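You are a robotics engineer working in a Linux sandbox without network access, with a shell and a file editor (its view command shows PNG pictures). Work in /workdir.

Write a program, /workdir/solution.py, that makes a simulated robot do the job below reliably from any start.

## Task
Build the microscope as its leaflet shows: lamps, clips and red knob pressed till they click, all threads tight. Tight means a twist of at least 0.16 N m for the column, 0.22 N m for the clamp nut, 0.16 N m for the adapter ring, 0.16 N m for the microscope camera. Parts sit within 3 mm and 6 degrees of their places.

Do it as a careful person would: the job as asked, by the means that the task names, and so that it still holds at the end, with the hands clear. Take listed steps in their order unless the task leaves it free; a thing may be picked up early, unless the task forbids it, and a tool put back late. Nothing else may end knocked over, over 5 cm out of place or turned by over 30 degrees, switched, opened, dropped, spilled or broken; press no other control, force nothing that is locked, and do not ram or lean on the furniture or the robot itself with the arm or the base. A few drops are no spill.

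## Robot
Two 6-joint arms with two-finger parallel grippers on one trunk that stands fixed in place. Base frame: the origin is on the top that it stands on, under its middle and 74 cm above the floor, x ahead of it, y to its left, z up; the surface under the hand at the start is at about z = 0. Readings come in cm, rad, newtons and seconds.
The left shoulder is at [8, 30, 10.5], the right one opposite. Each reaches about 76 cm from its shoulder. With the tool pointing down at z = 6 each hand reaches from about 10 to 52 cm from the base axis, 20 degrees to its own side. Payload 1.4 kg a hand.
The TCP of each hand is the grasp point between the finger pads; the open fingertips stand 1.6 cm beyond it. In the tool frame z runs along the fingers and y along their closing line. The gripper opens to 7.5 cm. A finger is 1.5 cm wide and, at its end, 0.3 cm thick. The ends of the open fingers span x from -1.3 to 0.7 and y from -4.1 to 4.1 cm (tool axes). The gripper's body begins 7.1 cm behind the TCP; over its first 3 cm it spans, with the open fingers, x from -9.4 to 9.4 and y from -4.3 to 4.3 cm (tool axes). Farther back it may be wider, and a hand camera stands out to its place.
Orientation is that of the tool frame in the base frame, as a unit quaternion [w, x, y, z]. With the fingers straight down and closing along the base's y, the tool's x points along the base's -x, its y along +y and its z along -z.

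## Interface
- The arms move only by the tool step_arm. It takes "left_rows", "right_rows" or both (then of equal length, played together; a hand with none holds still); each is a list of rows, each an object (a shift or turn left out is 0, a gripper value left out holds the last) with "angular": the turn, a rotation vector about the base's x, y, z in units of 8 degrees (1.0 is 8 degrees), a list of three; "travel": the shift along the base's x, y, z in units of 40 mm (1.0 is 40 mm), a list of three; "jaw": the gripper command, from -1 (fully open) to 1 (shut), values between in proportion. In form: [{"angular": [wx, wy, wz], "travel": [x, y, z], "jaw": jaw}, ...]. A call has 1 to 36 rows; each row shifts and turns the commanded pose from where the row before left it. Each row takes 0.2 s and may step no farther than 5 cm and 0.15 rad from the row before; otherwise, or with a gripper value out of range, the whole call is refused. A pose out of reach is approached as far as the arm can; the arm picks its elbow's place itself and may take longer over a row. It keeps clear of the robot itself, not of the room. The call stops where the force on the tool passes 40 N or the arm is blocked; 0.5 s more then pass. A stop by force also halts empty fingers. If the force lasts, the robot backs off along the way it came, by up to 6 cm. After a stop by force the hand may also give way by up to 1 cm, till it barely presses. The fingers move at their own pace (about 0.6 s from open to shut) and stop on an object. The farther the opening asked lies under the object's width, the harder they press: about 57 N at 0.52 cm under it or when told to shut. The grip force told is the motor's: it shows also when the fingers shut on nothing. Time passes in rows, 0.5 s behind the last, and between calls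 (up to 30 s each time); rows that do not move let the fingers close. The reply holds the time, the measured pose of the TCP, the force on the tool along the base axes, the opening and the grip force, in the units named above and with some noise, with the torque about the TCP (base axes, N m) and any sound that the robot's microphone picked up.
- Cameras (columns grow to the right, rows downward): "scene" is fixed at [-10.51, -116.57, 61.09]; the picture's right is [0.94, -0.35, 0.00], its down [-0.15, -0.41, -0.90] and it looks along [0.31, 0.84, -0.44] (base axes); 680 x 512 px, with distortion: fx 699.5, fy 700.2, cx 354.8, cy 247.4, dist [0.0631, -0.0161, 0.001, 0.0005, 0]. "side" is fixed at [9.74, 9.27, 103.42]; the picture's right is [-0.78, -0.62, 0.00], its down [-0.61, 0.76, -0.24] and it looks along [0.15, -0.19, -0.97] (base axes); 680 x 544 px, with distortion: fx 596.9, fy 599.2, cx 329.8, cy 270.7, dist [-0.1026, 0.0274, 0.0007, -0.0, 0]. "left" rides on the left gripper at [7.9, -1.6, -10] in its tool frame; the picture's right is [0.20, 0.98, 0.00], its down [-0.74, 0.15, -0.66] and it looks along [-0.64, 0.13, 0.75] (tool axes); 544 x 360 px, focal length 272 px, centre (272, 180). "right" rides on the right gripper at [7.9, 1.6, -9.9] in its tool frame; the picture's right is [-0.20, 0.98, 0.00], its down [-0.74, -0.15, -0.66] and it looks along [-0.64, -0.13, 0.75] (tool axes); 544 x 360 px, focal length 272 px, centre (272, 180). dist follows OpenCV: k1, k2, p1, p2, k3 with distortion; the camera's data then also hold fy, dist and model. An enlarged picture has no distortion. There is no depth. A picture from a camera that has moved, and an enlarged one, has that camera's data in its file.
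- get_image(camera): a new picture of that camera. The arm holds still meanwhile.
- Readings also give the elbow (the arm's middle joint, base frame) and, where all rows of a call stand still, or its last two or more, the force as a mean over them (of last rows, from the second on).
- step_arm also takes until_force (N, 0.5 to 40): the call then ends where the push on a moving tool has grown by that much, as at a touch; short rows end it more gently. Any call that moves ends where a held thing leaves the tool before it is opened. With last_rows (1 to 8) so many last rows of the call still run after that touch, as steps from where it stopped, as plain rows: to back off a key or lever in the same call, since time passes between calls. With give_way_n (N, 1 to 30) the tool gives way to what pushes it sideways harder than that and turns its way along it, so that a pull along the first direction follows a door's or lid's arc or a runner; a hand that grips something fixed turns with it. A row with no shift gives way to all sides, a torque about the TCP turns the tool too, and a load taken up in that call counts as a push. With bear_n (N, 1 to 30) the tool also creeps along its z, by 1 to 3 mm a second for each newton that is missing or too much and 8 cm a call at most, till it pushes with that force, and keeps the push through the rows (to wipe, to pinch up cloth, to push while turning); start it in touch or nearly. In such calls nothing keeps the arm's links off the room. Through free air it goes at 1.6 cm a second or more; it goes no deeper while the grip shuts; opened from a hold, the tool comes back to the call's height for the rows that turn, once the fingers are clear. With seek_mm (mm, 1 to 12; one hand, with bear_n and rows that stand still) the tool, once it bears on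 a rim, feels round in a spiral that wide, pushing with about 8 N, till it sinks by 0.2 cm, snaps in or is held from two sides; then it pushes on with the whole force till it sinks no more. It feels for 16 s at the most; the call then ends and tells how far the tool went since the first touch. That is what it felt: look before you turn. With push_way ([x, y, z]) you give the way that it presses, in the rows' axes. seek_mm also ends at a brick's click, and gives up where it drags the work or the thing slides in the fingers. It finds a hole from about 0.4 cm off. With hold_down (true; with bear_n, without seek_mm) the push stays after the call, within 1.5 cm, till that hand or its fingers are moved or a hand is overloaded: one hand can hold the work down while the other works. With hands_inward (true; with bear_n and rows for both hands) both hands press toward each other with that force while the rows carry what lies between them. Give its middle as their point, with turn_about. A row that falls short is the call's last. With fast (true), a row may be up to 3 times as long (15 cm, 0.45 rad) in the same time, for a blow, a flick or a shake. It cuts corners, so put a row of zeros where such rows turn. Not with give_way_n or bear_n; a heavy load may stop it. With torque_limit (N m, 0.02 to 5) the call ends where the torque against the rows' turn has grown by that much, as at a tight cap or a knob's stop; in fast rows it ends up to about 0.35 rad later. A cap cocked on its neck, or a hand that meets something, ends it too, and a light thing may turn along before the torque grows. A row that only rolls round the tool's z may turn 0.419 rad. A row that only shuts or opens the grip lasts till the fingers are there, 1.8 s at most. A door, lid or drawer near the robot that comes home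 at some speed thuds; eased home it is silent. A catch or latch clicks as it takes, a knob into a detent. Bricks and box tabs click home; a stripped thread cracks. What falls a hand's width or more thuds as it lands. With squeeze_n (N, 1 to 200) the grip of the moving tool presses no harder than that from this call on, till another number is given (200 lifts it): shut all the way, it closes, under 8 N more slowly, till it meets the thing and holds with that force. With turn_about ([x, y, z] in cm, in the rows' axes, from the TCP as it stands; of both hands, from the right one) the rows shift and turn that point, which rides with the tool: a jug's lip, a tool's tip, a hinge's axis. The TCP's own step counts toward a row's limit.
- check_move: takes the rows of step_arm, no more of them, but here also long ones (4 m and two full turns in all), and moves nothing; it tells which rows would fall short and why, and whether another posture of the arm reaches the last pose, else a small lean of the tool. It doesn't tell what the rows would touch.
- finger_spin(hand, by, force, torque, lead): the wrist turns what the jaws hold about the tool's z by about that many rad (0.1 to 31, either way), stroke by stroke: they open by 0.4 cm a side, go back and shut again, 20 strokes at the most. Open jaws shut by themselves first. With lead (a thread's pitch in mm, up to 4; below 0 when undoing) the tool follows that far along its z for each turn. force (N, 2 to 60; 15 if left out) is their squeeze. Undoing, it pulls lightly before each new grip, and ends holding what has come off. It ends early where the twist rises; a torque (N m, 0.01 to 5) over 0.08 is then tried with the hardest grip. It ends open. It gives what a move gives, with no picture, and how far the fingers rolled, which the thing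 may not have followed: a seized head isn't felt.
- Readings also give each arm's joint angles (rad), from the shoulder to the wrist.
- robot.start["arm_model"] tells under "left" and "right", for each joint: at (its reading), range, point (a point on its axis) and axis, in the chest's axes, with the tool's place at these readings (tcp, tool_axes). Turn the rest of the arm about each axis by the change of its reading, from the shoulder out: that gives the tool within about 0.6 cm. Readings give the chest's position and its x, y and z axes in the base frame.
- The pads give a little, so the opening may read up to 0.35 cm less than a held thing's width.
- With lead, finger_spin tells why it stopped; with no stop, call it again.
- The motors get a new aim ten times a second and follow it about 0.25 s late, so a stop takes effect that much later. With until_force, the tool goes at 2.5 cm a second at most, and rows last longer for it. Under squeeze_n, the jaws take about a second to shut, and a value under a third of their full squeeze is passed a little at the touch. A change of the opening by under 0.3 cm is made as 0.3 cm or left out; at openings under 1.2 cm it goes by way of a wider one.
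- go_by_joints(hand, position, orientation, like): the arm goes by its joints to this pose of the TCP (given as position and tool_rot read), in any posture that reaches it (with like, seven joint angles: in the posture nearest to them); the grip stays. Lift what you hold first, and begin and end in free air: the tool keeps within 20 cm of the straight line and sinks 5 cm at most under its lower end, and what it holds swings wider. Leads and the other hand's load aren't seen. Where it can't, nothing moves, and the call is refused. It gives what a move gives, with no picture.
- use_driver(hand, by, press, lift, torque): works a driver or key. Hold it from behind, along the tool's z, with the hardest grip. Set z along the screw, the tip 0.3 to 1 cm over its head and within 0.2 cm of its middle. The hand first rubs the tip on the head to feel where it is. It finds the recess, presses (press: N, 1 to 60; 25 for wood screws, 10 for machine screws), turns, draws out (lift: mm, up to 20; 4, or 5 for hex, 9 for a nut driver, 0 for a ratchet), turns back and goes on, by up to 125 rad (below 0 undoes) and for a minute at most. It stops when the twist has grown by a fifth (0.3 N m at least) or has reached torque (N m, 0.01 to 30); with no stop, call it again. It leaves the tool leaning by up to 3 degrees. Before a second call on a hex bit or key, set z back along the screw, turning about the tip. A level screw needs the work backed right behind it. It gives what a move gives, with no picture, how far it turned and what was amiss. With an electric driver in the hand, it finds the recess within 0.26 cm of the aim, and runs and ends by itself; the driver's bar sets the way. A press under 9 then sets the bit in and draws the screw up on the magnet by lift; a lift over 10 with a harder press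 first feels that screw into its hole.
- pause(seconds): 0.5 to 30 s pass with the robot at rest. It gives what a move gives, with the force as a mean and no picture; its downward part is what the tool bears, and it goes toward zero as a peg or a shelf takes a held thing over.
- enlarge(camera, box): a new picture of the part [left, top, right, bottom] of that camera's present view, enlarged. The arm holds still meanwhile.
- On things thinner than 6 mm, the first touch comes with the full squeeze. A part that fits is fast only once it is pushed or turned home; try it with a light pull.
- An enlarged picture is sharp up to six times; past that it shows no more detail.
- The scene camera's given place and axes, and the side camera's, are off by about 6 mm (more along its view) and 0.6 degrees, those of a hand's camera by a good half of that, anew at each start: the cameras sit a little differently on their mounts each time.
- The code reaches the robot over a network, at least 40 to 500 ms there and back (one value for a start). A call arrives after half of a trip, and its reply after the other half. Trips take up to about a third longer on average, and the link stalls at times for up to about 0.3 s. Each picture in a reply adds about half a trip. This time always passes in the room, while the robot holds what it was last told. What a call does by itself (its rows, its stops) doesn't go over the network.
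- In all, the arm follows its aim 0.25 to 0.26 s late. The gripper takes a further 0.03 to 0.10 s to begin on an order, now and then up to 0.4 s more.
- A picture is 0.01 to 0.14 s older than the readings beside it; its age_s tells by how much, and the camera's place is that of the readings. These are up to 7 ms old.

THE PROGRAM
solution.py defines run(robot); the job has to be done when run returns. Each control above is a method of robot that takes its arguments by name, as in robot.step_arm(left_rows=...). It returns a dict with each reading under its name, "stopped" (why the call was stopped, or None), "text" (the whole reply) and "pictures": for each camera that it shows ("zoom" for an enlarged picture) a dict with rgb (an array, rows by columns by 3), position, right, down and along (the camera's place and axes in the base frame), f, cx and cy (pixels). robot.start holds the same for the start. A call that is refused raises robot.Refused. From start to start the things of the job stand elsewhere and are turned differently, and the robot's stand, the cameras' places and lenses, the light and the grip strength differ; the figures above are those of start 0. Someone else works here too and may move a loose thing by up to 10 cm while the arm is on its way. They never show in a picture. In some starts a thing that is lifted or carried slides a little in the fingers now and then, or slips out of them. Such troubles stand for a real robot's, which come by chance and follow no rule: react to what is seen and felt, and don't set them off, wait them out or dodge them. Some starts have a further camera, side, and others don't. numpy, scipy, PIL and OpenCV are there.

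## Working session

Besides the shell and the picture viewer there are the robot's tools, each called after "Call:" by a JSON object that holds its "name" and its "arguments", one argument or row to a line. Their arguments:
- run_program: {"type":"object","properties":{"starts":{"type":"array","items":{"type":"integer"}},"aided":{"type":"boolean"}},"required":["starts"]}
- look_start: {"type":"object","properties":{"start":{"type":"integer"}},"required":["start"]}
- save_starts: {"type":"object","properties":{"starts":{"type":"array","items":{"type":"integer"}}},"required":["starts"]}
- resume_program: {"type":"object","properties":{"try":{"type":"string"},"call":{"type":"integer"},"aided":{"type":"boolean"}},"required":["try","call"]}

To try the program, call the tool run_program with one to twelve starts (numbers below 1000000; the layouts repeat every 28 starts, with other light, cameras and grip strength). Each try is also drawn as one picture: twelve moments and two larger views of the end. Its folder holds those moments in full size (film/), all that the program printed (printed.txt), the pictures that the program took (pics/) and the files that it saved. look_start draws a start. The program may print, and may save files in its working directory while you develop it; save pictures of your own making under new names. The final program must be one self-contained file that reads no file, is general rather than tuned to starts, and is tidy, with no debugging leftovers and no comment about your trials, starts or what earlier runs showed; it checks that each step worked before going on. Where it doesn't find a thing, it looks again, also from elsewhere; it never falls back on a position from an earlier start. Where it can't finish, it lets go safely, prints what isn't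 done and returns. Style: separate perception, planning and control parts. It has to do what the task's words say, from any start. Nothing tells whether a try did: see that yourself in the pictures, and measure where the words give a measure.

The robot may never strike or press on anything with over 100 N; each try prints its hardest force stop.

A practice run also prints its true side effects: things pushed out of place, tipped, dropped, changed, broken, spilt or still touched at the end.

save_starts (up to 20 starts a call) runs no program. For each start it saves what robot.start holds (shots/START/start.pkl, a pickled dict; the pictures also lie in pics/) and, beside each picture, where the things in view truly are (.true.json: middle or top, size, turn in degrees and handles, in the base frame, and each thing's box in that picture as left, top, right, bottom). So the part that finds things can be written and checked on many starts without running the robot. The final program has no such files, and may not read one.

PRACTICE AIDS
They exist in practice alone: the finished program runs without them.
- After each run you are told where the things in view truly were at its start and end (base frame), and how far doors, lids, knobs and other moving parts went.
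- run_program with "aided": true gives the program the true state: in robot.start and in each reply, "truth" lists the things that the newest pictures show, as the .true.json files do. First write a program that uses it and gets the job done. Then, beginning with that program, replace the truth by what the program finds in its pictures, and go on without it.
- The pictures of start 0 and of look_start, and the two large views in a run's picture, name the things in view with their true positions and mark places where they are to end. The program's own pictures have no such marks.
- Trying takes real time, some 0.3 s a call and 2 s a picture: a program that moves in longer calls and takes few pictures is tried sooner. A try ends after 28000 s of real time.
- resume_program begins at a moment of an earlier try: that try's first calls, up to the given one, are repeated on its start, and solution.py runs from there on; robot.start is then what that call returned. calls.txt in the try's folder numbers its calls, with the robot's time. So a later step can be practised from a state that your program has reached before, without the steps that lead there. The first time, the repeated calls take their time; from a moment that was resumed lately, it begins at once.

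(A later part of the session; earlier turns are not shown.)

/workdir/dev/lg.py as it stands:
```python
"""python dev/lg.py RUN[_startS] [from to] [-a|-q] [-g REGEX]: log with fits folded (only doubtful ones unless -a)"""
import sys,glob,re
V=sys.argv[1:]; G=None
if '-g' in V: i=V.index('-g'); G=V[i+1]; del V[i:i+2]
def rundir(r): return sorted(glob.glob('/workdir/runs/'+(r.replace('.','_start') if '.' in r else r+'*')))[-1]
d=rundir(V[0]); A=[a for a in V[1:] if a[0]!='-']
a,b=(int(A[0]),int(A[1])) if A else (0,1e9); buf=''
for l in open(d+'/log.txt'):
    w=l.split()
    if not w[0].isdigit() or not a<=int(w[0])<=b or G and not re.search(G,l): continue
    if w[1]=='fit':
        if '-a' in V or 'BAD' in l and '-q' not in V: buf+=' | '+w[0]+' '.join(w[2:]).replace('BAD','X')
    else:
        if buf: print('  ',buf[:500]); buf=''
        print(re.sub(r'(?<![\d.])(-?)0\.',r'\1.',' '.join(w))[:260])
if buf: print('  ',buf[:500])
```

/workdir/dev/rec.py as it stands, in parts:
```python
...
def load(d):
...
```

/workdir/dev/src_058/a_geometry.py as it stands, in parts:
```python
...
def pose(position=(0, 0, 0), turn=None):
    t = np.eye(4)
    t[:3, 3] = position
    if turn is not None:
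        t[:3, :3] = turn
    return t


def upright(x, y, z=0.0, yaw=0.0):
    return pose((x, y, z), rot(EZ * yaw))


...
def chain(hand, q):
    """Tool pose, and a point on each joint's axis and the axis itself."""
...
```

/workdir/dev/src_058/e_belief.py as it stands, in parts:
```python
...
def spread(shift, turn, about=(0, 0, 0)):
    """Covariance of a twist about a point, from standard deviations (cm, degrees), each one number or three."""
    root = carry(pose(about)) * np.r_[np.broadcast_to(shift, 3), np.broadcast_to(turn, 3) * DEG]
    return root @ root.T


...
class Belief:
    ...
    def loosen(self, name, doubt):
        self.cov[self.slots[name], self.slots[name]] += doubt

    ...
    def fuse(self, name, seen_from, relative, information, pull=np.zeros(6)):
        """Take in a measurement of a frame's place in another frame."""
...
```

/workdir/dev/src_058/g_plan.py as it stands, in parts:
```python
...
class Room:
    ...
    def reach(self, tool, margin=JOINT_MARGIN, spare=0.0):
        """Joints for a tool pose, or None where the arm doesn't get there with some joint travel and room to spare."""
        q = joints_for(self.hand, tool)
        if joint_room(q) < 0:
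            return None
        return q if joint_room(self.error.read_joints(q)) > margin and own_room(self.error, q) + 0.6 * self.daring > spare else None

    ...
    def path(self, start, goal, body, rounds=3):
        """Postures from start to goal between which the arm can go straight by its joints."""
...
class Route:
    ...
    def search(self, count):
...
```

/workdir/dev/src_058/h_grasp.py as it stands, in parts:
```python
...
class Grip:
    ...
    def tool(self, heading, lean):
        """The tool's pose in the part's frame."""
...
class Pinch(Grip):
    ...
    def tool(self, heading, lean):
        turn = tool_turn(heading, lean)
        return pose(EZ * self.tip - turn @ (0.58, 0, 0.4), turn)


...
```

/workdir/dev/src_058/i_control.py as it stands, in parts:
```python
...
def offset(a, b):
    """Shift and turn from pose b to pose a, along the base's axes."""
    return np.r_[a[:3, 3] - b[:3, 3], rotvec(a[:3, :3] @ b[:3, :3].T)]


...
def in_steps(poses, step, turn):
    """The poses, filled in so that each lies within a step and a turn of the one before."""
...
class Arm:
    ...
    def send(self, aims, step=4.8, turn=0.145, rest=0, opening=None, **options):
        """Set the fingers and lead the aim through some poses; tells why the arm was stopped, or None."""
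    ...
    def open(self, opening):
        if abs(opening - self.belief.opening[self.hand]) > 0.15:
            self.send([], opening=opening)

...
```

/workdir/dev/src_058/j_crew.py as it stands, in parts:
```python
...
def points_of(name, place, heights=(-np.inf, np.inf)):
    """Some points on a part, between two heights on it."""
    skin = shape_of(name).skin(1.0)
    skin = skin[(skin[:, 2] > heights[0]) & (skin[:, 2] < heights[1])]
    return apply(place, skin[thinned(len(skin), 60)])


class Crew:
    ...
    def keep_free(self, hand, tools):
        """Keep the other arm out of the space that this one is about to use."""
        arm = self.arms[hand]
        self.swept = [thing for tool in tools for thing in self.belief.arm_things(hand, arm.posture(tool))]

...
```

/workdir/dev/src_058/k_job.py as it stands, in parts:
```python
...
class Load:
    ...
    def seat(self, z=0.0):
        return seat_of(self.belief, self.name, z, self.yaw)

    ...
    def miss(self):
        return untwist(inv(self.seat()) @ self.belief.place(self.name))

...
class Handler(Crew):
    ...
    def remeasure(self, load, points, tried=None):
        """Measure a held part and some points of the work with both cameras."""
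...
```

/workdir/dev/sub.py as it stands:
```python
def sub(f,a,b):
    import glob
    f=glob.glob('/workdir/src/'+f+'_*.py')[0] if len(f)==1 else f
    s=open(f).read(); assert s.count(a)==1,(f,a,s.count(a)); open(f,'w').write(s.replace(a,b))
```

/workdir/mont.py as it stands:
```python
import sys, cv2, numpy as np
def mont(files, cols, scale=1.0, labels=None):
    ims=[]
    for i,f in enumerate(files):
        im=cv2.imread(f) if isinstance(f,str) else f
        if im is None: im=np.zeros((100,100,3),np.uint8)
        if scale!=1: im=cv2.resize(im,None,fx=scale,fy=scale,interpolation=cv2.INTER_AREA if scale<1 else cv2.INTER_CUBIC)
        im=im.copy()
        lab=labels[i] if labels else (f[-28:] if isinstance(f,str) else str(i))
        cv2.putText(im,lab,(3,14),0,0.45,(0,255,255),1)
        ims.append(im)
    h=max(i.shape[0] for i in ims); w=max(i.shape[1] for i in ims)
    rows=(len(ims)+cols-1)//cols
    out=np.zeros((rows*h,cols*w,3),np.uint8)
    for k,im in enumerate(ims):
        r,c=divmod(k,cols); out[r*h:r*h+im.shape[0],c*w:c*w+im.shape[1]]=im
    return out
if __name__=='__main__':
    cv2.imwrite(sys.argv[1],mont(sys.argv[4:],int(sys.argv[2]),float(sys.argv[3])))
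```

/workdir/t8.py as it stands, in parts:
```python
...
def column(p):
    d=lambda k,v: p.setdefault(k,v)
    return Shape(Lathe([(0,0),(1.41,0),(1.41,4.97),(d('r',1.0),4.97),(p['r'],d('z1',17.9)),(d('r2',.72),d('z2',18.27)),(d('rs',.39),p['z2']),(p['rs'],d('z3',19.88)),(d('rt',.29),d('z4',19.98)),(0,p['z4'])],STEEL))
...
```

```bash
cd /workdir && cat > t90.py <<'E'
import sys; sys.path[:0]=['dev','src']
from rec import load
import numpy as np
np.set_printoptions(suppress=True,precision=3,linewidth=200)
for run,a,b,h in (('058_start116',330,335,'right'),('058_start116',343,346,'right'),('058_start113',327,330,'right'),('058_start114',793,796,'left')):
    for n,name,kw,r in load('runs/'+run):
        if a<=n<=b and name=='step_arm' and h+'_rows' in kw:
            rows=kw[h+'_rows']
            print(run[-3:],n,len(rows),'q',np.delete(r[h+'_joint angles'],2),'rot',np.sum([w.get('angular',[0,0,0]) for w in rows],0)*8,'first',{k:np.round(v,2) for k,v in rows[0].items()},r['stopped'])
            if 'out of reach' in r['text']: print('    ',[l for l in r['text'].split('\n') if not l.startswith(('left_','right_','time','chest'))])
E
python t90.py; sed -n 1,60p src/g_plan.py | grep -n "JOINT\|def " ; grep -n "JOINT_LOW" src/*.py | head -3
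# how often does this occur over all runs
python - <<'E'
import sys,glob,re,collections; sys.path[:0]=['/workdir/dev']
from rec import load
for d in sorted(glob.glob('/workdir/runs/05[3468]_*')):
    try: L=load(d)
    except Exception as e: continue
    for n,name,kw,r in L:
        if name=='step_arm' and 'out of reach' in r['text']:
            m=re.search(r"(left|right) hand out of reach.*",r['text'])[0]; h=m.split()[0]; rows=kw[h+'_rows']
            print(d[-12:],n,len(rows),'jaw' in rows[0],m[m.index(':'):][:150])
E
```

```text
116 330 6 q [0.602 0.04  2.007 0.126 1.747 0.089] rot [ -3.095   2.494 -24.915] first {'jaw': np.float64(1.0)} None
116 331 13 q [ 0.276  0.616  1.11   1.351  0.571 -1.543] rot [ 3.527 -3.866 83.319] first {'jaw': np.float64(0.12)} None
116 333 6 q [ 0.318  0.239  1.733  0.473  0.752 -0.759] rot [ -2.645   1.834 -28.497] first {'jaw': np.float64(1.0)} None
116 334 5 q [ 0.314  0.241  1.733  0.471  0.749 -0.761] rot [  0.614  -1.675 -29.84 ] first {'jaw': np.float64(0.12)} None
     ["right hand out of reach, approached as far as the arm can: row 1 (row 1: the arm can't take that pose from this posture; short by 0.0 cm and 0.07 rad)", "right joints allow a turn about the tool's z of: [2.967, -1.222]"]
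116 344 6 q [ 0.309  0.234  1.752  0.436  0.73  -0.761] rot [ -2.67    1.764 -28.638] first {'jaw': np.float64(1.0)} None
116 345 5 q [ 0.312  0.234  1.751  0.435  0.723 -0.761] rot [  0.646  -1.611 -29.738] first {'jaw': np.float64(0.12)} None
     ["right hand out of reach, approached as far as the arm can: row 1 (row 1: the arm can't take that pose from this posture; short by 0.0 cm and 0.087 rad)", "right joints allow a turn about the tool's z of: [2.967, -1.222]"]
113 327 7 q [ 0.48   0.136  1.546  0.918  1.204 -0.583] rot [ -0.004   0.909 -35.248] first {'jaw': np.float64(1.0)} None
113 328 6 q [0.588 0.058 1.653 0.766 1.599 0.023] rot [  0.533  -0.339 -34.431] first {'travel': array([-0.03,  0.03, -0.  ]), 'angular': array([ 0.  , -0.01, -0.86])} None
113 329 3 q [0.585 0.058 1.653 0.764 1.595 0.021] rot [ 0.704 -1.824 12.481] first {'jaw': np.float64(0.12)} None
     ["right hand out of reach, approached as far as the arm can: row 1 (row 1: the arm can't take that pose from this posture; short by 0.0 cm and 0.052 rad)", "right joints allow a turn about the tool's z of: [2.094, -2.094]"]
114 794 7 q [0.902 0.318 1.297 0.546 1.852 0.237] rot [  2.111   2.277 -32.342] first {'jaw': np.float64(1.0)} None
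114 795 2 q [0.902 0.318 1.3   0.541 1.854 0.237] rot [-2.524 -2.09  -3.147] first {'jaw': np.float64(-0.31)} None
     ["left hand out of reach, approached as far as the arm can: row 1 (row 1: the arm can't take that pose from this posture; short by 0.0 cm and 0.07 rad)", "left joints allow a turn about the tool's z of: [2.269, -1.745]"]
7:JOINT_LEVER = np.array([42.0, 42.0, 34.0, 22.0, 18.0, 10.0])
8:JOINT_MARGIN = 0.05
21:def keep_out(hand):
33:    def __init__(self, points, radii):
41:    def holding(self, shape, place):
47:def hand_body(hand, opening):
55:def segment_distance(points, a, b):
src/a_geometry.py:119:JOINT_LOW = np.array([-2.583, -1.536, 0.035, -1.536, 0.035, -2.059])
src/a_geometry.py:176:    return min((q - JOINT_LOW).min(), (JOINT_HIGH - q).min(), q[2] - FOREARM_BEND - 0.33)
src/g_plan.py:199:            yield np.clip(RANDOM.normal(middle, wide * np.array([0.2, 0.3, 0.3, 0.3, 0.25, 0.3])), JOINT_LOW + 0.12, JOINT_HIGH - 0.12)
/053_start23 919 3 False : row 3 (row 3: the arm would meet the other arm; short by 0.7 cm and 0.0 rad)
/053_start24 802 3 False : row 1 (row 1: the arm would meet the other arm; short by 0.7 cm and 0.0 rad)
/053_start24 808 35 False : row 29 (row 29: the arm would meet the other arm; short by 0.4 cm and 0.0 rad)
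/053_start24 810 7 False : row 1 (row 1: the arm would meet the other arm; short by 0.4 cm and 0.017 rad)
/053_start25 265 24 False : row 16 (row 16: the arm would meet the robot's body; short by 0.3 cm and 0.017 rad)
/053_start28 521 3 False : row 3 (row 3: the arm would meet the robot's body; short by 0.6 cm and 0.0 rad)
/053_start43 708 3 True : row 1 (row 1: the arm can't take that pose from this posture; short by 0.0 cm and 0.052 rad)
/053_start55 779 4 False : row 4 (row 4: the arm would meet the robot's body; short by 0.6 cm and 0.0 rad)
/053_start55 788 3 False : row 1 (row 1: the arm would meet the other arm; short by 0.6 cm and 0.0 rad)
/053_start55 798 4 False : row 3 (row 3: the arm would meet the other arm; short by 0.6 cm and 0.0 rad)
/053_start55 803 24 False : row 19 (row 19: the arm would meet the robot's body; short by 0.7 cm and 0.017 rad)
/054_start32 855 18 True : row 1 (row 1: joint 4 at its end (1 is at the shoulder); short by 0.0 cm and 0.052 rad)
/054_start32 857 1 False : row 1 (row 1: joint 4 at its end (1 is at the shoulder); short by 0.7 cm and 0.035 rad)
/054_start32 858 4 False : row 1 (row 1: joint 4 at its end (1 is at the shoulder); short by 1.0 cm and 0.035 rad)
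/054_start32 859 14 False : row 1 (row 1: joint 4 at its end (1 is at the shoulder); short by 1.6 cm and 0.07 rad)
/054_start32 861 1 False : row 1 (row 1: joint 4 at its end (1 is at the shoulder); short by 0.8 cm and 0.035 rad)
/054_start32 862 4 False : row 1 (row 1: joint 4 at its end (1 is at the shoulder); short by 0.9 cm and 0.035 rad)
/054_start32 863 21 False : row 1 (row 1: joint 4 at its end (1 is at the shoulder); short by 1.3 cm and 0.017 rad)
/054_start32 865 1 False : row 1 (row 1: joint 4 at its end (1 is at the shoulder); short by 0.8 cm and 0.035 rad)
/054_start32 866 4 False : row 1 (row 1: joint 4 at its end (1 is at the shoulder); short by 1.0 cm and 0.035 rad)
/054_start32 867 18 False : row 1 (row 1: joint 4 at its end (1 is at the shoulder); short by 1.5 cm and 0.017 rad)
/054_start39 870 4 False : row 2 (row 2: the arm would meet the robot's body; short by 0.5 cm and 0.0 rad)
/054_start39 879 4 False : row 3 (row 3: the arm would meet the robot's body; short by 0.3 cm and 0.0 rad)
/054_start39 888 4 False : row 3 (row 3: the arm would meet the robot's body; short by 0.4 cm and 0.0 rad)
/054_start39 896 3 False : row 3 (row 3: the arm would meet the robot's body; short by 0.6 cm and 0.0 rad)
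/056_start58 878 9 True : row 1 (row 1: the arm can't take that pose from this posture; short by 0.0 cm and 0.052 rad)
058_start113 329 3 True : row 1 (row 1: the arm can't take that pose from this posture; short by 0.0 cm and 0.052 rad)
058_start114 795 2 True : row 1 (row 1: the arm can't take that pose from this posture; short by 0.0 cm and 0.07 rad)
058_start116 334 5 True : row 1 (row 1: the arm can't take that pose from this posture; short by 0.0 cm and 0.07 rad)
058_start116 345 5 True : row 1 (row 1: the arm can't take that pose from this posture; short by 0.0 cm and 0.087 rad)
058_start116 356 5 True : row 1 (row 1: the arm can't take that pose from this posture; short by 0.0 cm and 0.07 rad)
058_start116 367 5 True : row 1 (row 1: the arm can't take that pose from this posture; short by 0.0 cm and 0.07 rad)
```

```bash
cd /workdir && cat > t91.py <<'E'
import sys,pickle; sys.path[:0]=['dev','src']
from rec import load
from m_build import *
np.set_printoptions(suppress=True,precision=2,linewidth=200)
run,tag,a,b,h=sys.argv[1],sys.argv[2],int(sys.argv[3]),int(sys.argv[4]),sys.argv[5]
S=pickle.load(open(f'runs/{run}/state_{tag}.pkl','rb')); aim=S['arms'][h][0]
for n,name,kw,r in load('runs/'+run):
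    if n>S['call'] and n<=b and name=='step_arm' and h+'_rows' in kw:
        rows=kw[h+'_rows']
        short='out of reach' in r['text']
        for w in rows[:1] if short else rows: aim=pose(aim[:3,3]+4*np.array(w.get('travel',[0,0,0])),rot(np.array(w.get('angular',[0,0,0]))*8*DEG)@aim[:3,:3])
        rd=chain(h,np.delete(r[h+'_joint angles'],2))[0]
        if n>=a: print(n,len(rows),rows[0].get('jaw'),offset(aim,rd)*SHOW,r[h+'_ft_torque'],r[h+'_ft_force'],short)
E
python t91.py 058_start116 "lamp 2" 296 350 right
```

```text
297 21 1.0 [-0.34  0.28 -0.96  0.19  1.72 -0.37] [-0.14, 0.08, 0.01] [1.5, 2.1, 2.8] False
298 20 0.12 [0.13 0.19 0.12 0.37 0.22 0.33] [-0.03, 0.01, -0.02] [-4.4, -0.2, -0.9] False
300 21 1.0 [-0.38  0.29 -0.68  0.02  1.5   0.11] [-0.15, -0.09, -0.03] [0.7, 2.4, 2.0] False
301 20 0.12 [ 0.13  0.22  0.13  0.13  0.1  -0.1 ] [-0.04, -0.05, -0.02] [-7.3, -0.1, -1.9] False
303 21 1.0 [-0.35  0.18 -0.78 -0.06  1.6  -0.57] [-0.11, 0.24, 0.05] [1.0, -0.5, 1.4] False
304 20 0.12 [0.01 0.3  0.12 0.19 0.22 0.3 ] [-0.06, -0.04, -0.02] [-7.5, 0.7, -3.3] False
306 21 1.0 [-0.29  0.14 -0.71 -0.21  1.56 -0.71] [-0.11, 0.18, 0.02] [0.4, -0.4, 1.1] False
307 20 0.12 [0.17 0.3  0.21 0.04 0.23 0.44] [-0.03, 0.01, -0.03] [-4.3, 0.5, -1.3] False
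309 6 1.0 [-0.37 -0.23 -0.88 -1.65  2.01 -1.05] [-0.19, -0.06, 0.06] [0.6, -0.3, 2.5] False
310 5 None [-0.67 -0.22 -1.3  -1.63  2.95 -1.04] [-0.29, 0.18, 0.1] [4.9, 1.7, 3.4] False
311 5 None [-0.68 -0.18 -1.28 -1.82  2.76 -1.01] [-0.08, -0.03, 0.01] [-1.0, -0.2, 1.5] False
312 5 None [-0.54  0.03 -0.89 -1.15  1.96 -0.22] [-0.15, 0.09, 0.11] [-0.3, -0.5, 4.1] False
313 5 None [-0.36  0.34 -0.71  0.05  1.04 -0.23] [0.1, -0.17, 0.05] [-3.3, -6.6, -0.1] False
314 20 0.12 [ 0.21  0.16  0.15  0.23  0.29 -0.12] [0.03, 0.03, 0.02] [-6.3, 0.1, -2.7] False
316 6 1.0 [-0.35 -0.22 -1.01 -1.95  2.16 -1.2 ] [-0.15, -0.03, 0.04] [0.1, -1.0, 2.7] False
317 5 None [-0.61 -0.2  -1.28 -1.62  2.83 -0.83] [0.2, -0.22, 0.03] [-1.2, -1.8, 3.2] False
318 5 None [-0.6  -0.24 -1.32 -1.83  2.87 -0.61] [-0.05, 0.16, 0.08] [-0.8, -1.2, 2.0] False
319 5 None [-0.41 -0.06 -1.06 -1.15  2.24 -0.56] [-0.06, -0.06, 0.1] [-0.2, -0.2, -0.6] False
320 5 None [-0.37  0.26 -0.75  0.02  1.65 -0.69] [-0.17, 0.03, 0.01] [0.5, -0.8, 0.7] False
321 20 0.12 [0.14 0.4  0.18 0.39 0.47 0.31] [-0.03, -0.03, -0.01] [-4.5, 0.7, -1.9] False
323 6 1.0 [-0.34 -0.13 -0.77 -2.09  1.92 -1.05] [-0.2, 0.13, 0.04] [-1.0, 1.6, 1.4] False
324 5 None [-0.59 -0.18 -1.14 -1.64  2.56 -1.15] [0.12, -0.41, 0.02] [-1.8, -2.3, 4.2] False
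325 5 None [-0.53 -0.23 -1.12 -1.92  2.71 -0.8 ] [0.02, 0.12, 0.07] [-0.2, -1.2, 1.2] False
326 5 None [-0.4  -0.06 -0.92 -1.27  2.32 -0.35] [-0.04, 0.1, 0.05] [-0.2, 0.0, 1.5] False
327 5 None [-0.32  0.25 -0.59 -0.2   1.21 -0.51] [0.07, -0.11, 0.24] [-2.1, -2.1, 1.2] False
328 12 0.12 [ 0.12  0.43  0.13 -0.15  0.6   0.45] [0.03, -0.04, -0.07] [-1.3, 0.5, -1.0] False
330 6 1.0 [-0.47 -0.35 -1.39 -2.15  3.01 -1.78] [0.02, -0.05, 0.31] [-1.5, -1.4, 0.8] False
331 13 0.12 [ 0.27  0.24  0.19  0.2   0.24 -0.16] [-0.03, 0.03, -0.03] [-6.2, 1.1, -2.2] False
333 6 1.0 [-0.41 -0.59 -0.92 -2.73  2.57 -2.22] [-0.07, 0.27, 0.4] [5.5, 1.7, 3.2] False
334 5 0.12 [-0.52 -0.48 -0.88 -2.83  2.63 -2.16] [0.01, 0.01, 0.0] [0.3, 0.2, -0.6] True
336 2 None [ 0.11  0.43  0.51 -2.38  2.28 -2.04] [-0.02, 0.01, -0.02] [2.0, 0.5, 0.4] False
337 5 None [ 0.09  0.36  0.56 -2.62  2.33 -1.92] [0.0, -0.05, -0.06] [-4.4, 1.7, -1.3] False
338 10 None [ 0.08  0.27  0.31 -0.26  3.76 -2.61] [-0.04, 0.03, 0.0] [-1.4, -0.6, -0.2] False
341 5 None [ 0.19  0.39  0.47  0.22  3.58 -2.46] [0.04, -0.05, 0.04] [-1.4, -2.1, -1.6] False
342 11 0.12 [ 0.22  0.35  0.16 -3.51  1.01 -2.19] [-0.07, -0.04, -0.05] [-5.9, 1.0, -2.1] False
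344 6 1.0 [-0.5  -0.5  -0.94 -5.45  4.91 -4.21] [0.05, 0.3, 0.25] [3.8, 2.0, 2.4] False
345 5 0.12 [-0.39 -0.7  -1.04 -5.79  4.92 -4.63] [-0.02, -0.03, -0.01] [-0.3, -0.7, 0.1] True
347 2 None [ 0.11  0.33  0.65 -5.34  4.06 -4.37] [-0.02, 0.05, 0.01] [-1.5, -0.7, 0.0] False
348 5 None [-0.17  0.36  0.55 -5.81  4.74 -4.32] [0.0, 0.03, 0.01] [4.3, -0.4, 0.4] False
349 10 None [-0.23  0.48  0.29 -0.65  7.14 -4.88] [0.0, -0.09, 0.06] [3.2, -0.3, 0.6] False
```

```bash
cd /workdir && python - <<'E'
import sys; sys.path.insert(0,'dev')
from sub import sub
sub('i','''        """Set the fingers and lead the aim through some poses; tells why the arm was stopped, or None."""
        aims = in_steps([self.aim, *aims], step, turn)
''','''        """Set the fingers and lead the aim through some poses; tells why the arm was stopped, or None.

        If the fingers open while the arm is strained, the robot may end the call and aim where the hand is."""
        aims = in_steps([self.aim, *goals], step, turn)
''')
sub('i','''    def send(self, aims, step=4.8''','''    def send(self, goals, step=4.8''')
sub('i','''            if short:
                last, asked''','''            if short and "from this posture" in short[2]:
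                self.aim = self.reading
                return short[2] if opening is None else self.send(goals, step, turn, rest, **options)
            if short:
                last, asked''')
E
python dev/lg.py 058.114 648 690 -q | cut -c1-150; echo; python dev/lg.py 058.115 615 645 -q | cut -c1-150;  echo; python dev/lg.py 058.121 42 75 -q | cut -c1-150
```

```text
648 aligned [ .03 .03 1.92 .13 .06 -.15]
649 lowered .65 [-. .07 .75 .03 -.07 .02] [3.8 4.9 6.1]
652 let go [-. .07 .75 .03 -.07 .02]
654 END nut [-.05 .09 .77 .19 -.35 . ]
656 TAKE screen bracket right 21.00 180.00 -1.10 (13.5, .88)
663 at grasp [-. -.06 -.05 .19 .03 .08]
664 width .00 1.76
665 TROUBLE the screen bracket is not between the fingers as it should be
665 SAVED trouble665 wall 1488 cpu 216
669 TAKE screen bracket right -30.07 .00 -1.10 (13.5, .88)
677 at grasp [ .18 .08 .04 -.12 .66 -.21]
678 width 1.65 1.76
680 remeasured right 1 [-.67 1.94 -.04 -5.03 3.65 -9.27]
683 remeasured left [-.6 1.91 .02 -4.81 3.6 -9.34]
689 squaring [-.22 -.05 .31 2.58 2.56 8.79]

617 remeasured right [ .02 -.19 2.55 .06 .79 -.81]
621 aligned [. .05 1.64 .27 .21 .11]
622 lowered .65 [ .02 -.01 1.29 -.73 -.45 .11] [ 1.2 -.5 1.8]
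623 nudged [ .06 .06 .65 -.2 -.12 .3 ] [ 1.91 -1.06 4.46]
626 let go [ .06 .06 .65 -.2 -.12 .3 ]
628 END nut [-.01 .05 .78 -.37 -.45 . ]
630 TROUBLE no free path for the right arm
630 SAVED trouble630 wall 1518 cpu 192
635 TAKE screen bracket right -16.07 .00 -1.10 (13.5, .88)
642 at grasp [-. .03 .07 -.13 .15 .1 ]
643 width 1.71 1.76
645 remeasured right 1 [-.09 -.2 .29 -.42 6.49 .15]

43 TAKE knob left 14.00 288.00 .40 (0, 0)
51 at grasp [-.05 -.07 .09 .26 -.04 -.1 ]
52 width 3.18 2.22
53 TROUBLE the knob is not between the fingers as it should be
53 SAVED trouble53 wall 247 cpu 38
57 TAKE knob left 25.93 340.58 .40 (0, 0)
63 at grasp [ .07 .06 .06 .07 -.02 .12]
64 width 2.08 2.22
66 in hand True [ .01 .01 .21 -.12 -.23 -.11] force [ 1.4 .3 -1.3]
70 remeasured left 1 [ .15 .11 2.18 .12 -.37 .03]
72 remeasured right [ .15 .11 2.18 .12 -.37 .03]
```

```bash
cd /workdir && python dev/lg.py 058.118 985 1025 | cut -c1-220; echo; python dev/lg.py 058.119 1085 1135 -q | cut -c1-150;  echo; python dev/lg.py 058.120 1040 1070 -q | cut -c1-150; echo;  python dev/lg.py 058.120 1262 1333 -q | cut -c1-150
```

```text
    | 985l lens 135 0.66/1.2 X | 985l washer 16 0.81/0.5 X | 986l washer 143 0.52/1.2 X
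986 remeasured left [-.1 .01 .05 .04 .23 .7 ]
988 squaring [-.03 .02 .03 .06 .15 .62]
993 squaring [ . .05 .03 .06 .17 -.06]
    | 995l camera 12 1.00/1.4 X | 995l collar 18 0.50/0.3 X | 995l column 14 0.71/0.2 X | 995l lamp 1 59 0.57/1.0 X | 995l lamp 2 17 0.41/0.1 X
996 ARMS [ .75 -1.28] [.22 .22]
996 SWING focus arm .00
998 TAKE focus arm left 84.00 60.00 .80 (0, -10.0)
    | 999l screen bracket 48 0.67/0.4 X | 999l lamp bracket 22 0.54/0.6 X
1005 at grasp [-.05 .08 .02 .05 -.19 -.09]
1006 width 5.17 5.20
    | 1007l adapter 20 0.78/0.6 X | 1008l focus arm 206 0.54/0.9 X | 1008l focus arm 205 0.65/0.1 X
1008 remeasured left 0 [ .05 .05 .13 -.06 -.05 -1.35]
1010 TROUBLE the focus arm is not where it should be
1010 SAVED trouble1010 wall 3202 cpu 249
    | 1021l column 23 0.83/0.5 X | 1021l spacer 24 0.99/0.4 X | 1021l clip 1 59 0.64/0.7 X | 1021l clip 2 18 0.89/0.1 X | 1021l collar 17 0.88/0.3 X | 1022l ring light 18 0.56/0.2 X | 1022l spacer 19 0.79/0.4 X | 1024r w

1085 at grasp [ .02 .04 -.1 .1 -.51 .41]
1086 width 1.34 1.40
1088 in hand True [-.04 .66 .1 .25 .24 6.36] force [-.1 1.5 -2.6]
1088 DETOUR [36. 10. .] -30.00 None
1094 aside [ .43 -.08 .25 -.23 -1.23 -.21]
1100 TAKE monitor left 63.00 .00 4.50 (-4.3, 0)
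1106 at grasp [-.09 -.03 .01 -.02 -.31 .26]
1107 width 1.34 1.40
1109 in hand True [-.15 -.01 -.26 .04 1.07 -.35] force [ .6 -.7 -1.7]
1109 TROUBLE no hold in which the monitor can be put home
1109 SAVED trouble1109 wall 3912 cpu 316
1115 remeasured left 1 [ .19 .28 2.93 .15 -.65 1.08]
1118 remeasured right [-.21 .23 3.08 3.63 -.89 -.32]
1124 aligned [-.04 .16 1.52 .3 -.07 -.06]
1126 aligned [ .01 .07 1.53 .24 -.05 -.18]
1127 lowered .20 [-.01 -.02 .4 .34 -.16 -.13] [ 6.4 -3.7 2.9]
1128 lowered .00 [-.03 -.04 .14 .34 -.16 -.13] [ 2.8 -1.5 .8]
1130 squaring [-.05 -.01 .18 .48 -.05 -.08]
1133 let go [-.05 -.01 .18 .48 -.05 -.08]
1135 END monitor [ .04 -.02 -.12 -.3 .06 .22]

1042 turn 90.08 .10 [-.6 -2.8 . ] -.62 .16 4.77
1045 turn 91.31 .07 [-.5 -4.2 . ] -1.11 .14 4.79
1048 turn 89.62 .04 [ .7 -1.7 1.2] -.96 .14 4.77
1051 turn 90.72 .03 [-.3 -2. .6] -1.62 -.02 4.77
1054 turn -17.22 .04 [-1.3 -.4 1.7] -1.44 -.02 4.77
1054 TROUBLE no way to take the lens
1054 SAVED trouble1054 wall 3690 cpu 271
1060 RATCHET 24.00 108.00 85.93 100.58
1060 TURN camera left 63.00 114.00 2.80
1068 turn 107.30 .10 [-5.7 1. .6] -2.47 .01 4.77

1262 aligned [-. .07 1.46 .23 -.03 .01]
1263 lowered .20 [-.01 -.08 1.05 1. .46 -.01] [ 1.6 -.1 2.7]
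1264 nudged [ .07 -.05 .82 1.23 .26 -.15] [.2 .86 7.28]
1265 wiggled [ .16 .01 .82 1.34 -.04 -.38] [-1.2 .3 2.2]
1268 remeasured right 1 [ . -.06 2.12 .24 -.08 .04]
1271 remeasured left [ .02 -.07 2.15 .3 -.09 .01]
1275 aligned [-.04 .06 1.62 .32 .07 .01]
1276 lowered .20 [ .04 .18 1.03 1.45 .5 -.21] [ 1.7 -.4 3.2]
1277 nudged [ .28 .16 .67 1.13 -.38 -.66] [-.4 .44 8.15]
1279 wiggled [ .08 -.09 .48 .77 .37 -.23] [ .8 -.4 6.2]
1280 lowered .00 [ .02 -.07 .55 .68 .5 -.14] [-.7 -.2 1. ]
1281 nudged [ .08 -.05 .46 .6 .29 -.18] [ 1.07 -.6 5.06]
1282 wiggled [ .2 -.01 .46 .26 .04 -.37] [-.1 .2 2.5]
1284 squaring [ .57 -.01 .68 .16 -2.66 -.3 ]
1287 let go [ .57 -.01 .68 .16 -2.66 -.3 ]
1291 END monitor [ .11 .04 .45 .45 -6.61 -2.01]
1291 REDO monitor
1293 TAKE monitor right -63.00 .00 3.50 (2, 0)
1300 at grasp [-.09 . -.05 -.24 -.1 -.09]
1301 width 1.35 1.40
1303 remeasured right 1 [ .56 -.01 .18 .69 -3.72 -.73]
1306 remeasured left [ .66 .06 .51 -1.68 -6.57 -.02]
1307 lowered .00 [-.41 -.17 1. 1.62 1.59 .56] [1.3 .9 2.7]
1308 nudged [-.2 .05 -.08 1.05 -.41 -.14] [.4 1.09 1.82]
1310 squaring [-.22 -. -.21 3.64 1.3 -.74]
1313 let go [-.22 -. -.21 3.64 1.3 -.74]
1315 END monitor [-.32 -.21 -.14 -1.09 -.09 .03]
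1319 ARMS [-.89 -.54 .91] [.23 .21 .41]
1323 ARMS [-.87 -.49 .92] [.18 .17 .29]
1323 SAVED monitor wall 4808 cpu 349
1327 ARMS [-.24 -.23 -1.43] [.21 .16 .54]
1331 ARMS [-.35 -.24 -.9 ] [.18 .14 .37]
1331 LOOKED OVER clip 1 [-.01 -.06 -.03 2.14 -.06 -.08] True
1331 LOOKED OVER clip 2 [ . -. -.1 -.3 -.24 1.39] True
1331 LOOKED OVER lamp 1 [ .03 -.15 -.15 -1.71 -.32 -1.04] True
1331 LOOKED OVER lamp 2 [ .03 -.02 -.14 -.64 -.79 .52] True
1331 LOOKED OVER ring light [-.04 -.02 -.04 -.15 .51 . ] True
1331 LOOKED OVER monitor [ .01 -.06 -.05 1.12 .29 -.82] True
```

```bash
cd /workdir && python dev/lg.py 058.114 596 700 -a -g "screen|TAKE|END|squar|let go" | cut -c1-260 | tail -48; python dev/ov.py 058.114 653 657 658 659 661 680
```

```text
    | 596r screen bracket 300 0.80/2.0
596 END washer [-.1 -.01 .04 -.91 .93 .01]
598 TAKE nut left 21.00 24.00 .50 (0, 0)
622 TAKE nut right 35.00 120.00 .50 (0, 0)
    | 635r screen bracket 300 0.78/1.2 | 636r screen bracket 93 0.87/1.0 | 638l screen bracket 105 0.98/2.7 | 639l screen bracket 34 0.94/1.3 | 641l screen bracket 174 0.87/3.3 | 642r screen bracket 300 0.71/1.2 | 646l screen bracket 103 0.69/1.3 | 647r screen
652 let go [-. .07 .75 .03 -.07 .02]
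    | 653l screen bracket 159 0.79/0.2 | 654r screen bracket 238 0.80/2.5
654 END nut [-.05 .09 .77 .19 -.35 . ]
656 TAKE screen bracket right 21.00 180.00 -1.10 (13.5, .88)
    | 657r screen bracket 174 0.94/2.7 | 658r screen bracket 262 0.88/1.4 | 660r screen bracket 250 0.66/1.5
665 TROUBLE the screen bracket is not between the fingers as it should be
669 TAKE screen bracket right -30.07 .00 -1.10 (13.5, .88)
    | 670r screen bracket 300 0.76/2.7 | 671r screen bracket 300 0.75/0.8 | 673r screen bracket 205 0.58/1.5 | 679r screen bracket 117 0.71/4.5 | 680r screen bracket 118 0.73/0.2 | 682l screen bracket 161 0.22/1.5 X | 683l screen bracket 155 0.09/1.0 X | 683l 
689 squaring [-.22 -.05 .31 2.58 2.56 8.79]
    | 696l screen bracket 183 0.53/1.9 X | 696l screen bracket 187 0.92/0.9 | 697r screen bracket 149 0.98/2.7
697 squaring [-.19 -.01 .19 2.09 3.53 -1.1 ]
```

View /workdir/v/a.png

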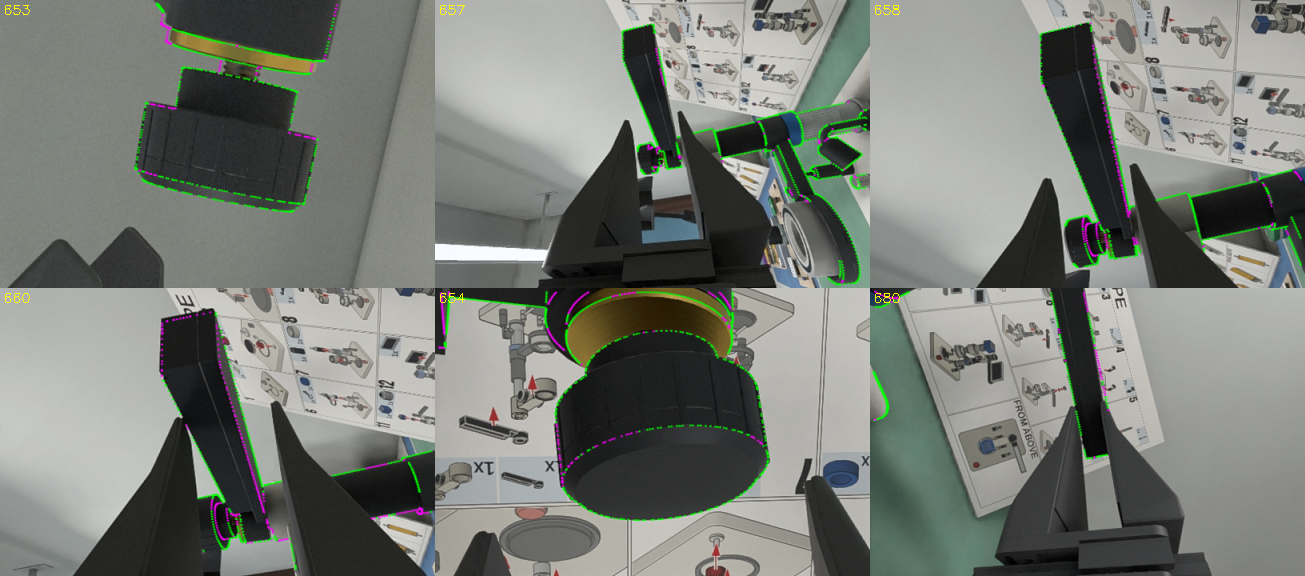

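```bash
cd /workdir && python - <<'E'
import sys; sys.path.insert(0,'dev')
from sub import sub
sub('k','''    def pin(self):
        """An arm that is held by its far end may turn in the fingers, but its sleeve stays on the column."""
        self.belief.loosen(self.name, spread(0.02, 0.5, self.grip.middle))
        self.belief.fuse(self.name, self.part.host, self.part.seat @ upright(0, 0, 0, self.yaw + self.miss()[5]),
                         np.diag([400.0, 400, 100, 0, 0, 0]))
''','''    def pin(self, is_clamped):
        """An arm that is held by its far end may turn in the fingers, but its sleeve stays on the column."""
        if self.is_on_column:
            self.belief.loosen(self.name, spread(0.02, 0.5, self.grip.middle))
            self.belief.fuse(self.name, self.part.host, self.part.seat @ upright(0, 0, 0, self.yaw + self.miss()[5]),
                             np.diag([400.0, 400, 100, 0, 0, 0] if is_clamped else [100.0, 100, 0, 0, 0, 0]))
''')
sub('k','''        self.clicks_before = np.inf
''','''        self.clicks_before, self.is_on_column = np.inf, False
''')
sub('k','''            if self.clamped and load.name in ARMS:
                load.pin()
''','''            load.pin(self.clamped)
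''')
sub('k','''        load.clicks_before = self.arms[load.hand].clicks
        self.keep_free(load.hand, [self.arms[load.hand].tool, load.tool()])
        self.remeasure(load, points_of(name, load.seat()))
''','''        load.clicks_before, load.is_on_column = self.arms[load.hand].clicks, name in ARMS
        load.pin(self.clamped)
        self.keep_free(load.hand, [self.arms[load.hand].tool, load.tool()])
        self.remeasure(load, points_of(name, load.seat()))
        load.pin(self.clamped)
''')
E
python - <<'E'
import sys,glob,re,collections; sys.path[:0]=['/workdir/dev']
from rec import load
for d in sorted(glob.glob('/workdir/runs/058_*')):
    L=load(d); c=[]
    for n,name,kw,r in L:
        if name!='note':
            for l in r['text'].split('\n'):
                if 'heard' in l: c.append((n,re.sub(r'.*heard:? ?','',l)[:26]))
    print(d[-3:],len(c),collections.Counter(re.sub(r'[\d.]+','',x) for _,x in c).most_common())
E
grep -h "width\|remeasured" runs/058_start*/log.txt | wc -l; for s in 112 113 114 115 117 118 119 120 121 122 123; do python dev/lg.py 058.$s -q | grep -A6 "TAKE screen bracket" | grep "remeasured" | sed -n 3,4p | cut -c1-100; done
```

```text
112 5 [('snap', 5)]
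113 5 [('snap', 5)]
114 5 [('snap', 5)]
115 5 [('snap', 5)]
116 5 [('snap', 5)]
117 5 [('snap', 5)]
118 5 [('snap', 5)]
119 5 [('snap', 5)]
120 5 [('snap', 5)]
121 5 [('snap', 5)]
122 5 [('snap', 5)]
123 5 [('snap', 5)]
830
649 remeasured right 1 [-.18 .07 .27 -.26 6.23 -.15]
652 remeasured left [-.1 .03 .27 -.24 6.25 -.31]
666 remeasured right 1 [-.16 .01 .35 -.7 6.91 -.46]
669 remeasured left [-.1 -. .3 -.64 7. -.62]
680 remeasured right 1 [-.67 1.94 -.04 -5.03 3.65 -9.27]
683 remeasured left [-.6 1.91 .02 -4.81 3.6 -9.34]
645 remeasured right 1 [-.09 -.2 .29 -.42 6.49 .15]
648 remeasured left [-.23 -.1 .31 -.36 6.17 -.24]
654 remeasured right 1 [-.07 .08 .34 .72 7.23 .04]
657 remeasured left [.06 .19 .3 1.23 7.39 .26]
611 remeasured right 1 [-.04 .08 .4 -.99 7.76 -.12]
614 remeasured left [-.05 .04 .38 -1.33 7.57 .02]
645 remeasured right 1 [-.03 -.33 .45 3. 9.31 1.51]
648 remeasured left [-.18 -.12 .53 2.46 9.35 .97]
697 remeasured right 1 [-.12 -.14 .45 2.52 7.86 .09]
700 remeasured left [-.11 -.07 .52 3.51 8.11 -.24]
652 remeasured right 1 [ .03 -.19 .24 1.1 5.94 -1.3 ]
655 remeasured left [-.02 .01 .38 1.16 6.26 -1.57]
677 remeasured right 1 [-.01 .08 .36 -1.45 8.08 -1.38]
680 remeasured left [-.03 .08 .39 -2.07 8.02 -1.18]
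655 remeasured right 1 [-.04 .04 .26 -.39 6.36 .2 ]
658 remeasured left [-.09 .05 .27 -.03 6.38 .27]
```

```bash
cd /workdir && sed -n 1,215p src/h_grasp.py
```

```text
from g_plan import *

# =====================================================================================
# Planning, part 2: where each part belongs, and how to hold it on its way there.
# =====================================================================================

PAD = np.array([(x, 0, z) for x in np.arange(-2.5, 0.6, 0.1) for z in np.arange(-0.8, 1.45, 0.1)
                if x > -0.57 - 0.86 * (1.44 - z)])
LEANS = np.arange(-84, 91, 7) * DEG


class Grip:
    """Two opposite faces of a part: their distance, the heights they span, and the fingertips' height.

    Flat faces are met with the hand heading along them; round ones (along is None) from any side.
    A spare grip serves to move the part about or to steady it, but not to put it home.  All is told in a frame that
    is the part's own one turned by some angle about x."""

    leans, slack = LEANS, 1.3

    def __init__(self, width, span, tip, at=(0, 0), along=None, leeway=0, cost=0.0, spare=False, tipped=0):
        self.width, self.span, self.tip, self.at, self.cost, self.spare = width, span, tip, at, cost, spare
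        self.along, self.frame = along, pose(turn=rot(EX * tipped * DEG))
        self.middle = apply(self.frame, (*at, tip + 0.5))
        self.opening, self.ajar = min(width + self.slack, OPEN), min(width + 0.9, OPEN)
        self.round_about = self.opening if along is None else OPEN
        self.headings = DEG * (np.arange(0, 360, 12) if along is None else
                               np.add.outer((along, along + 180), np.arange(-leeway, leeway + 1, 12)).ravel())

    def attitudes(self, attempt):
        """Headings and leans to try; those of each further attempt lie between the ones before."""
        sideways, over = wrap(attempt * np.array([0.382, 0.586]), 1)
        return product(self.headings + sideways * 12 * DEG * (len(self.headings) > 2), self.leans + over * 5 * DEG)

    def tool(self, heading, lean):
        """The tool's pose in the part's frame."""
        turn = tool_turn(heading, lean)
        pad = PAD @ turn.T
        height = pad[:, 2] - pad[:, 2].min() + self.tip
        middle = pad[(height >= self.span[0]) & (height <= self.span[1])].mean(0)
        return self.frame @ pose((*(self.at - middle[:2]), self.tip - pad[:, 2].min()), turn)


class Pinch(Grip):
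    """A spare grip on a narrow flange, from the side and with the fingers' straight edges."""

    leans, slack = np.array([83, 88]) * DEG, 2.4

    def tool(self, heading, lean):
        turn = tool_turn(heading, lean)
        return pose(EZ * self.tip - turn @ (0.58, 0, 0.4), turn)


class Sidelong(Grip):
    """A grip at some height on a part that has toppled: the fingertips reach only a little past its axis."""

    leans = np.r_[-139:-40:7, 41:140:7] * DEG

    def __init__(self, width, height, cost=0.5, **options):
        super().__init__(width, None, height - 0.5, cost=cost, **options)
        self.past = np.clip(0.33 * width, 0.35, 1.0)

    def tool(self, heading, lean):
        turn = tool_turn(heading, lean)
        pad = PAD @ turn.T
        beyond = pad @ unit(turn[:, 2] * (1, 1, 0))
        touching = pad[np.abs(beyond.max() - self.past - beyond) < 0.08]
        return self.frame @ pose((*self.at, self.tip + 0.5) - touching.mean(0), turn)


class Upturned(Sidelong):
    """A spare grip that takes a part which lies upside down, and lays it on its side."""

    leans = np.array([-135, -133, 135, 137, 139, 141]) * DEG

    def __init__(self, width, height, **options):
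        super().__init__(width, height, spare=True, **options)
        self.past = 0.5 * self.past + 0.1


class Thread:
    """The twist (N m) that makes it tight, a squeeze (N) that slips well above that, and what turns along with it.

    The pitch is given where the hand's camera can't see the part go down."""

    def __init__(self, tight, squeeze, drags=None, pitch=0.0):
        self.tight, self.squeeze, self.drags, self.pitch = tight, squeeze, drags, pitch


class Part:
    """joint tells how the part is joined to its host, and seat is its pose on that.

    Heights over the seat: depth is where it first meets the host, and rest where it stops before it is pressed or
    screwed; from slide it may go the rest of the way by itself.  The first lead of its way down is a loose fit.
    lift is how far it has to rise out of its holder, and play how far its yaw may be off (None: any yaw will do).
    sag is how it tilts (degrees about x and y) as long as it isn't clamped, and snap the push (N) that should make it click."""

    def __init__(self, joint, host, seat, depth, grips, rest=0.0, slide=0.0, lead=0.0, lift=0.0, play=None, weight=0.0,
                 sag=(0, 0), thread=None, snap=28):
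        self.thread, self.snap, self.is_poised = thread, snap, slide >= depth
        self.joint, self.host, self.seat, self.depth, self.grips = joint, host, upright(*seat), depth, grips
        self.rest, self.slide, self.lead, self.lift, self.weight = rest, slide, lead, lift, weight
        self.any_yaw, self.play = play is None, np.inf if play is None else play * DEG
        self.sag = pose(EZ * 2.6 * np.hypot(*sag) * DEG, rot(np.r_[sag, 0] * DEG))


def on_stud(z, grips, joint="loose", **options):
    return Part(joint, "base", (*COLUMN_AT, z), 22.56 - z, grips, **options)


def on_shaft(z, grips, **options):
    return on_stud(z, grips, lead=1.7, **options)


def far_ring(width, height, tip):
    return Grip(width, (0, height), tip, (0, -ARM_LENGTH), cost=0.5, spare=True)


PARTS = {
    "knob": Part("click", "base", (*KNOB_AT, 2.28), 1.04, [Grip(2.22, (0, 1.55), 0.4)], rest=0.24),
    "plate": Part("loose", "base", (*STAGE_AT, 2.0), 0.5,
                  [Grip(5.98, (0, 0.56), z, cost=cost) for z, cost in ((-0.1, 0), (0.25, 2), (0.42, 4))], slide=0.5, lift=0.3),
    **{f"clip {i + 1}": Part("click", "base", (*at, 2.87), 0.7, [Grip(1.14, (0.2, 1.15), 0.42, along=90, leeway=48)],
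                             rest=0.1, lift=0.7, play=3, snap=15) for i, at in enumerate(CLIPS_AT)},
    **{f"lamp {i + 1}": Part("click", "base", (*at, 3.19), 1.0, [Grip(1.5, (0, 2.3), 0.95)], rest=0.2, lift=1.0, play=3)
       for i, at in enumerate(LAMPS_AT)},
    "column": Part("thread", "base", (*COLUMN_AT, 2.58), 1.47,
                   [Grip(2.0, (5, 18), z, cost=0.01 * z) for z in (7, 10, 13, 15.5)], rest=0.6, lift=2.0, weight=3.5,
                   thread=Thread(0.16, 50, pitch=0.15)),
    "collar": on_shaft(7.57, [Grip(3.56, (0, 1.18), 0.25)], slide=11),
    "lamp bracket": on_shaft(8.77, [Grip(3.4, (0, 1.96), 0.25), far_ring(6.6, 0.95, 0.25)], slide=10, play=0.8,
                             sag=(1.3, 0)),
    "spacer": on_shaft(10.77, [Grip(3.0, (0, 4.47), z) for z in (1.2, 2.6)], slide=8),
    "ring light": Part("loose", "lamp bracket", (0, -ARM_LENGTH, 0.28), 0.67, [Grip(5.6, (0, 2.19), 0.95)]),
    "focus arm": on_shaft(15.27, [Grip(3.6, (0, 3.96), z) for z in (0.8, 2.0)] + [far_ring(5.2, 2.96, 0.8)],
                          slide=3, play=0.8, weight=2.0, sag=(1.2, 0)),
    "screen bracket": on_shaft(19.27, [Grip(3.4, (0, 1.56), 0.25)]
                               + [Grip(2.3, (0, 1.76), 0.25, (x, 0), 0, spare=True) for x in (7, 9.5, 12)]
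                               + [Grip(1.76, (-1.15, 1.15), -1.1, (x, 0.88), 0, spare=True, tipped=90) for x in (11, 13.5)],
                               play=0.8, sag=(0, 6.5)),
    "washer": on_stud(20.87, [Grip(3.0, (0, 0.28), -0.3), Grip(3.0, (0, 0.28), 0.01, cost=2)], slide=0.9, lift=0.5,
                      sag=(0, 6.5)),
    "nut": on_stud(21.17, [Grip(3.6, (0.8, 2.1), 0.5)], "thread", rest=0.75, thread=Thread(0.22, 40, "screen bracket")),
    "lens": Part("loose", "focus arm", (0, -ARM_LENGTH, -3.01), 5.97,
                 [Grip(3.42, (6.5, 8.89), 6.75), Pinch(4.4, (5.97, 6.48), 6.2, spare=True)], weight=2.0),
    "adapter": Part("thread", "lens", (0, 0, 8.89), 0.57, [Grip(3.6, (0, 1.78), 0.25), Grip(3.6, (0, 1.78), 0.8, cost=0.6)],
                    rest=0.25, thread=Thread(0.16, 20)),
    "camera": Part("thread", "adapter", (0, 0, 1.78), 0.57,
                   [Grip(4.8, (1.05, 3.95), z, along=a) for a in (0, 90) for z in (1.2, 2.0, 2.8)], rest=0.25,
                   thread=Thread(0.16, 22, "lens")),
    "monitor": Part("loose", "screen bracket", (9.47, 0, 0.66), 1.1,
                    [Grip(1.4, (0, 7.15), z, (x, 0), 0, cost=0.05 * abs(x))
                     for x in (-4.3, -2, 2, 4.3) for z in (2.5, 3.5, 4.5, 5.4)], lift=1.5, play=3, weight=1.5),
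}

# Further grips, for parts that have toppled.
TOPPLED = {
    "knob": [Sidelong(2.22, 1.0), Upturned(2.22, 0.2)],
    "clip": [Sidelong(1.14, 0.85), Sidelong(1.14, 1.1, 0.8),
             *[Sidelong(0.1, z, 2.0, along=0, spare=True, tipped=90) for z in (2.2, 3.2)]],
    "lamp": [Sidelong(1.5, 1.5), Sidelong(0.52, 3.5, 1.0), Sidelong(1.48, -0.7, 1.0, at=(0, 5.1), tipped=120)],
    "column": [Sidelong(2.0, z, 0.05 * z) for z in (6.5, 9, 12)],
    "collar": [Sidelong(3.56, 0.7)],
    "spacer": [Sidelong(3.0, z) for z in (2.0, 3.3)],
    "ring light": [Sidelong(5.6, 1.5), Upturned(5.6, 0.6)],
    "screen bracket": [Grip(1.76, (-1.15, 1.15), -0.5, (x, side * 0.88), 0, spare=True, tipped=side * 90)
                       for x in (7, 10, 13) for side in (-1, 1)],
    "nut": [Sidelong(3.6, 1.5), Upturned(3.6, 0.8)],
    "lens": [Sidelong(3.42, 7.6), Sidelong(3.8, 3.8, spare=True)],
    "adapter": [Sidelong(3.6, 0.9), Upturned(3.6, 0.45)],
    "camera": [grip for a in (0, 90) for grip in (Sidelong(4.8, 2.5, along=a), Upturned(4.8, 1.8, along=a))],
    "monitor": [Grip(7.15, (-0.7, 0.7), -0.35, (x, side * 3.575), 0, spare=True, tipped=side * 90)
                for x in (-3.5, 0, 3.5) for side in (-1, 1)]}


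def seat_of(belief, name, z=0.0, yaw=0.0):
    return belief.place(PARTS[name].host) @ PARTS[name].seat @ upright(0, 0, z, yaw)


def least_clearance(room, tools, body, limit=1.0):
    """The least clearance over some tool poses; -1 if one is out of reach."""
    postures = [room.reach(tool) for tool in tools]
    if any(q is None for q in postures):
        return -1.0
    least = limit
    for q in postures:
        least = min(least, room.clearance(q, body, limit))
        if least < 0:
            break
    return least


def way_out(room, tool, body, length=4.5):
    """The pose at the end of the freest straight way out from a tool pose, or None."""
    here, back = least_clearance(room, [tool], body), -tool[:3, 2]
    ahead = unit((tool[:3, 3] - arm_foot(room.hand)) * (1, 1, 0))
    plain = (back, EZ, unit(back + EZ), unit(back * (1, 1, 0)), unit(back * (1, 1, 0.3)), unit(EZ + 0.25 * ahead))
    slanting = [tool[:3, :3] @ unit((np.cos(a), np.sin(a), -z)) for z in (2, 1, 0.5, 0) for a in np.arange(8) * np.pi / 4]
    best, most = None, 0.0
    for far, ways, enough in ((length, plain, 1.2), (0.6 * length, plain, 1.2), (1.6 * length, plain, 0.5),
                              (length, slanting, 1.2), (0.6 * length, slanting, 0.5)):
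        for way in ways:
            tools = [shifted(tool, s * way) for s in np.linspace(0, far, 2 + int(far / 0.8))[1:]]
            end = least_clearance(room, tools[-1:], body, 1.6) if way.any() else -1
            if end > most + 0.1 and least_clearance(room, tools, body) > min(here - 0.08, 0.35):
                best, most = tools[-1], end
        if most > enough:
            break
    return best if most > 0.5 else None


class Putting:
    """How a held part is brought home: its yaw on the seat, how far it slides by itself, and a cost."""

    def __init__(self, room, name, grip, hold, yaw):
```

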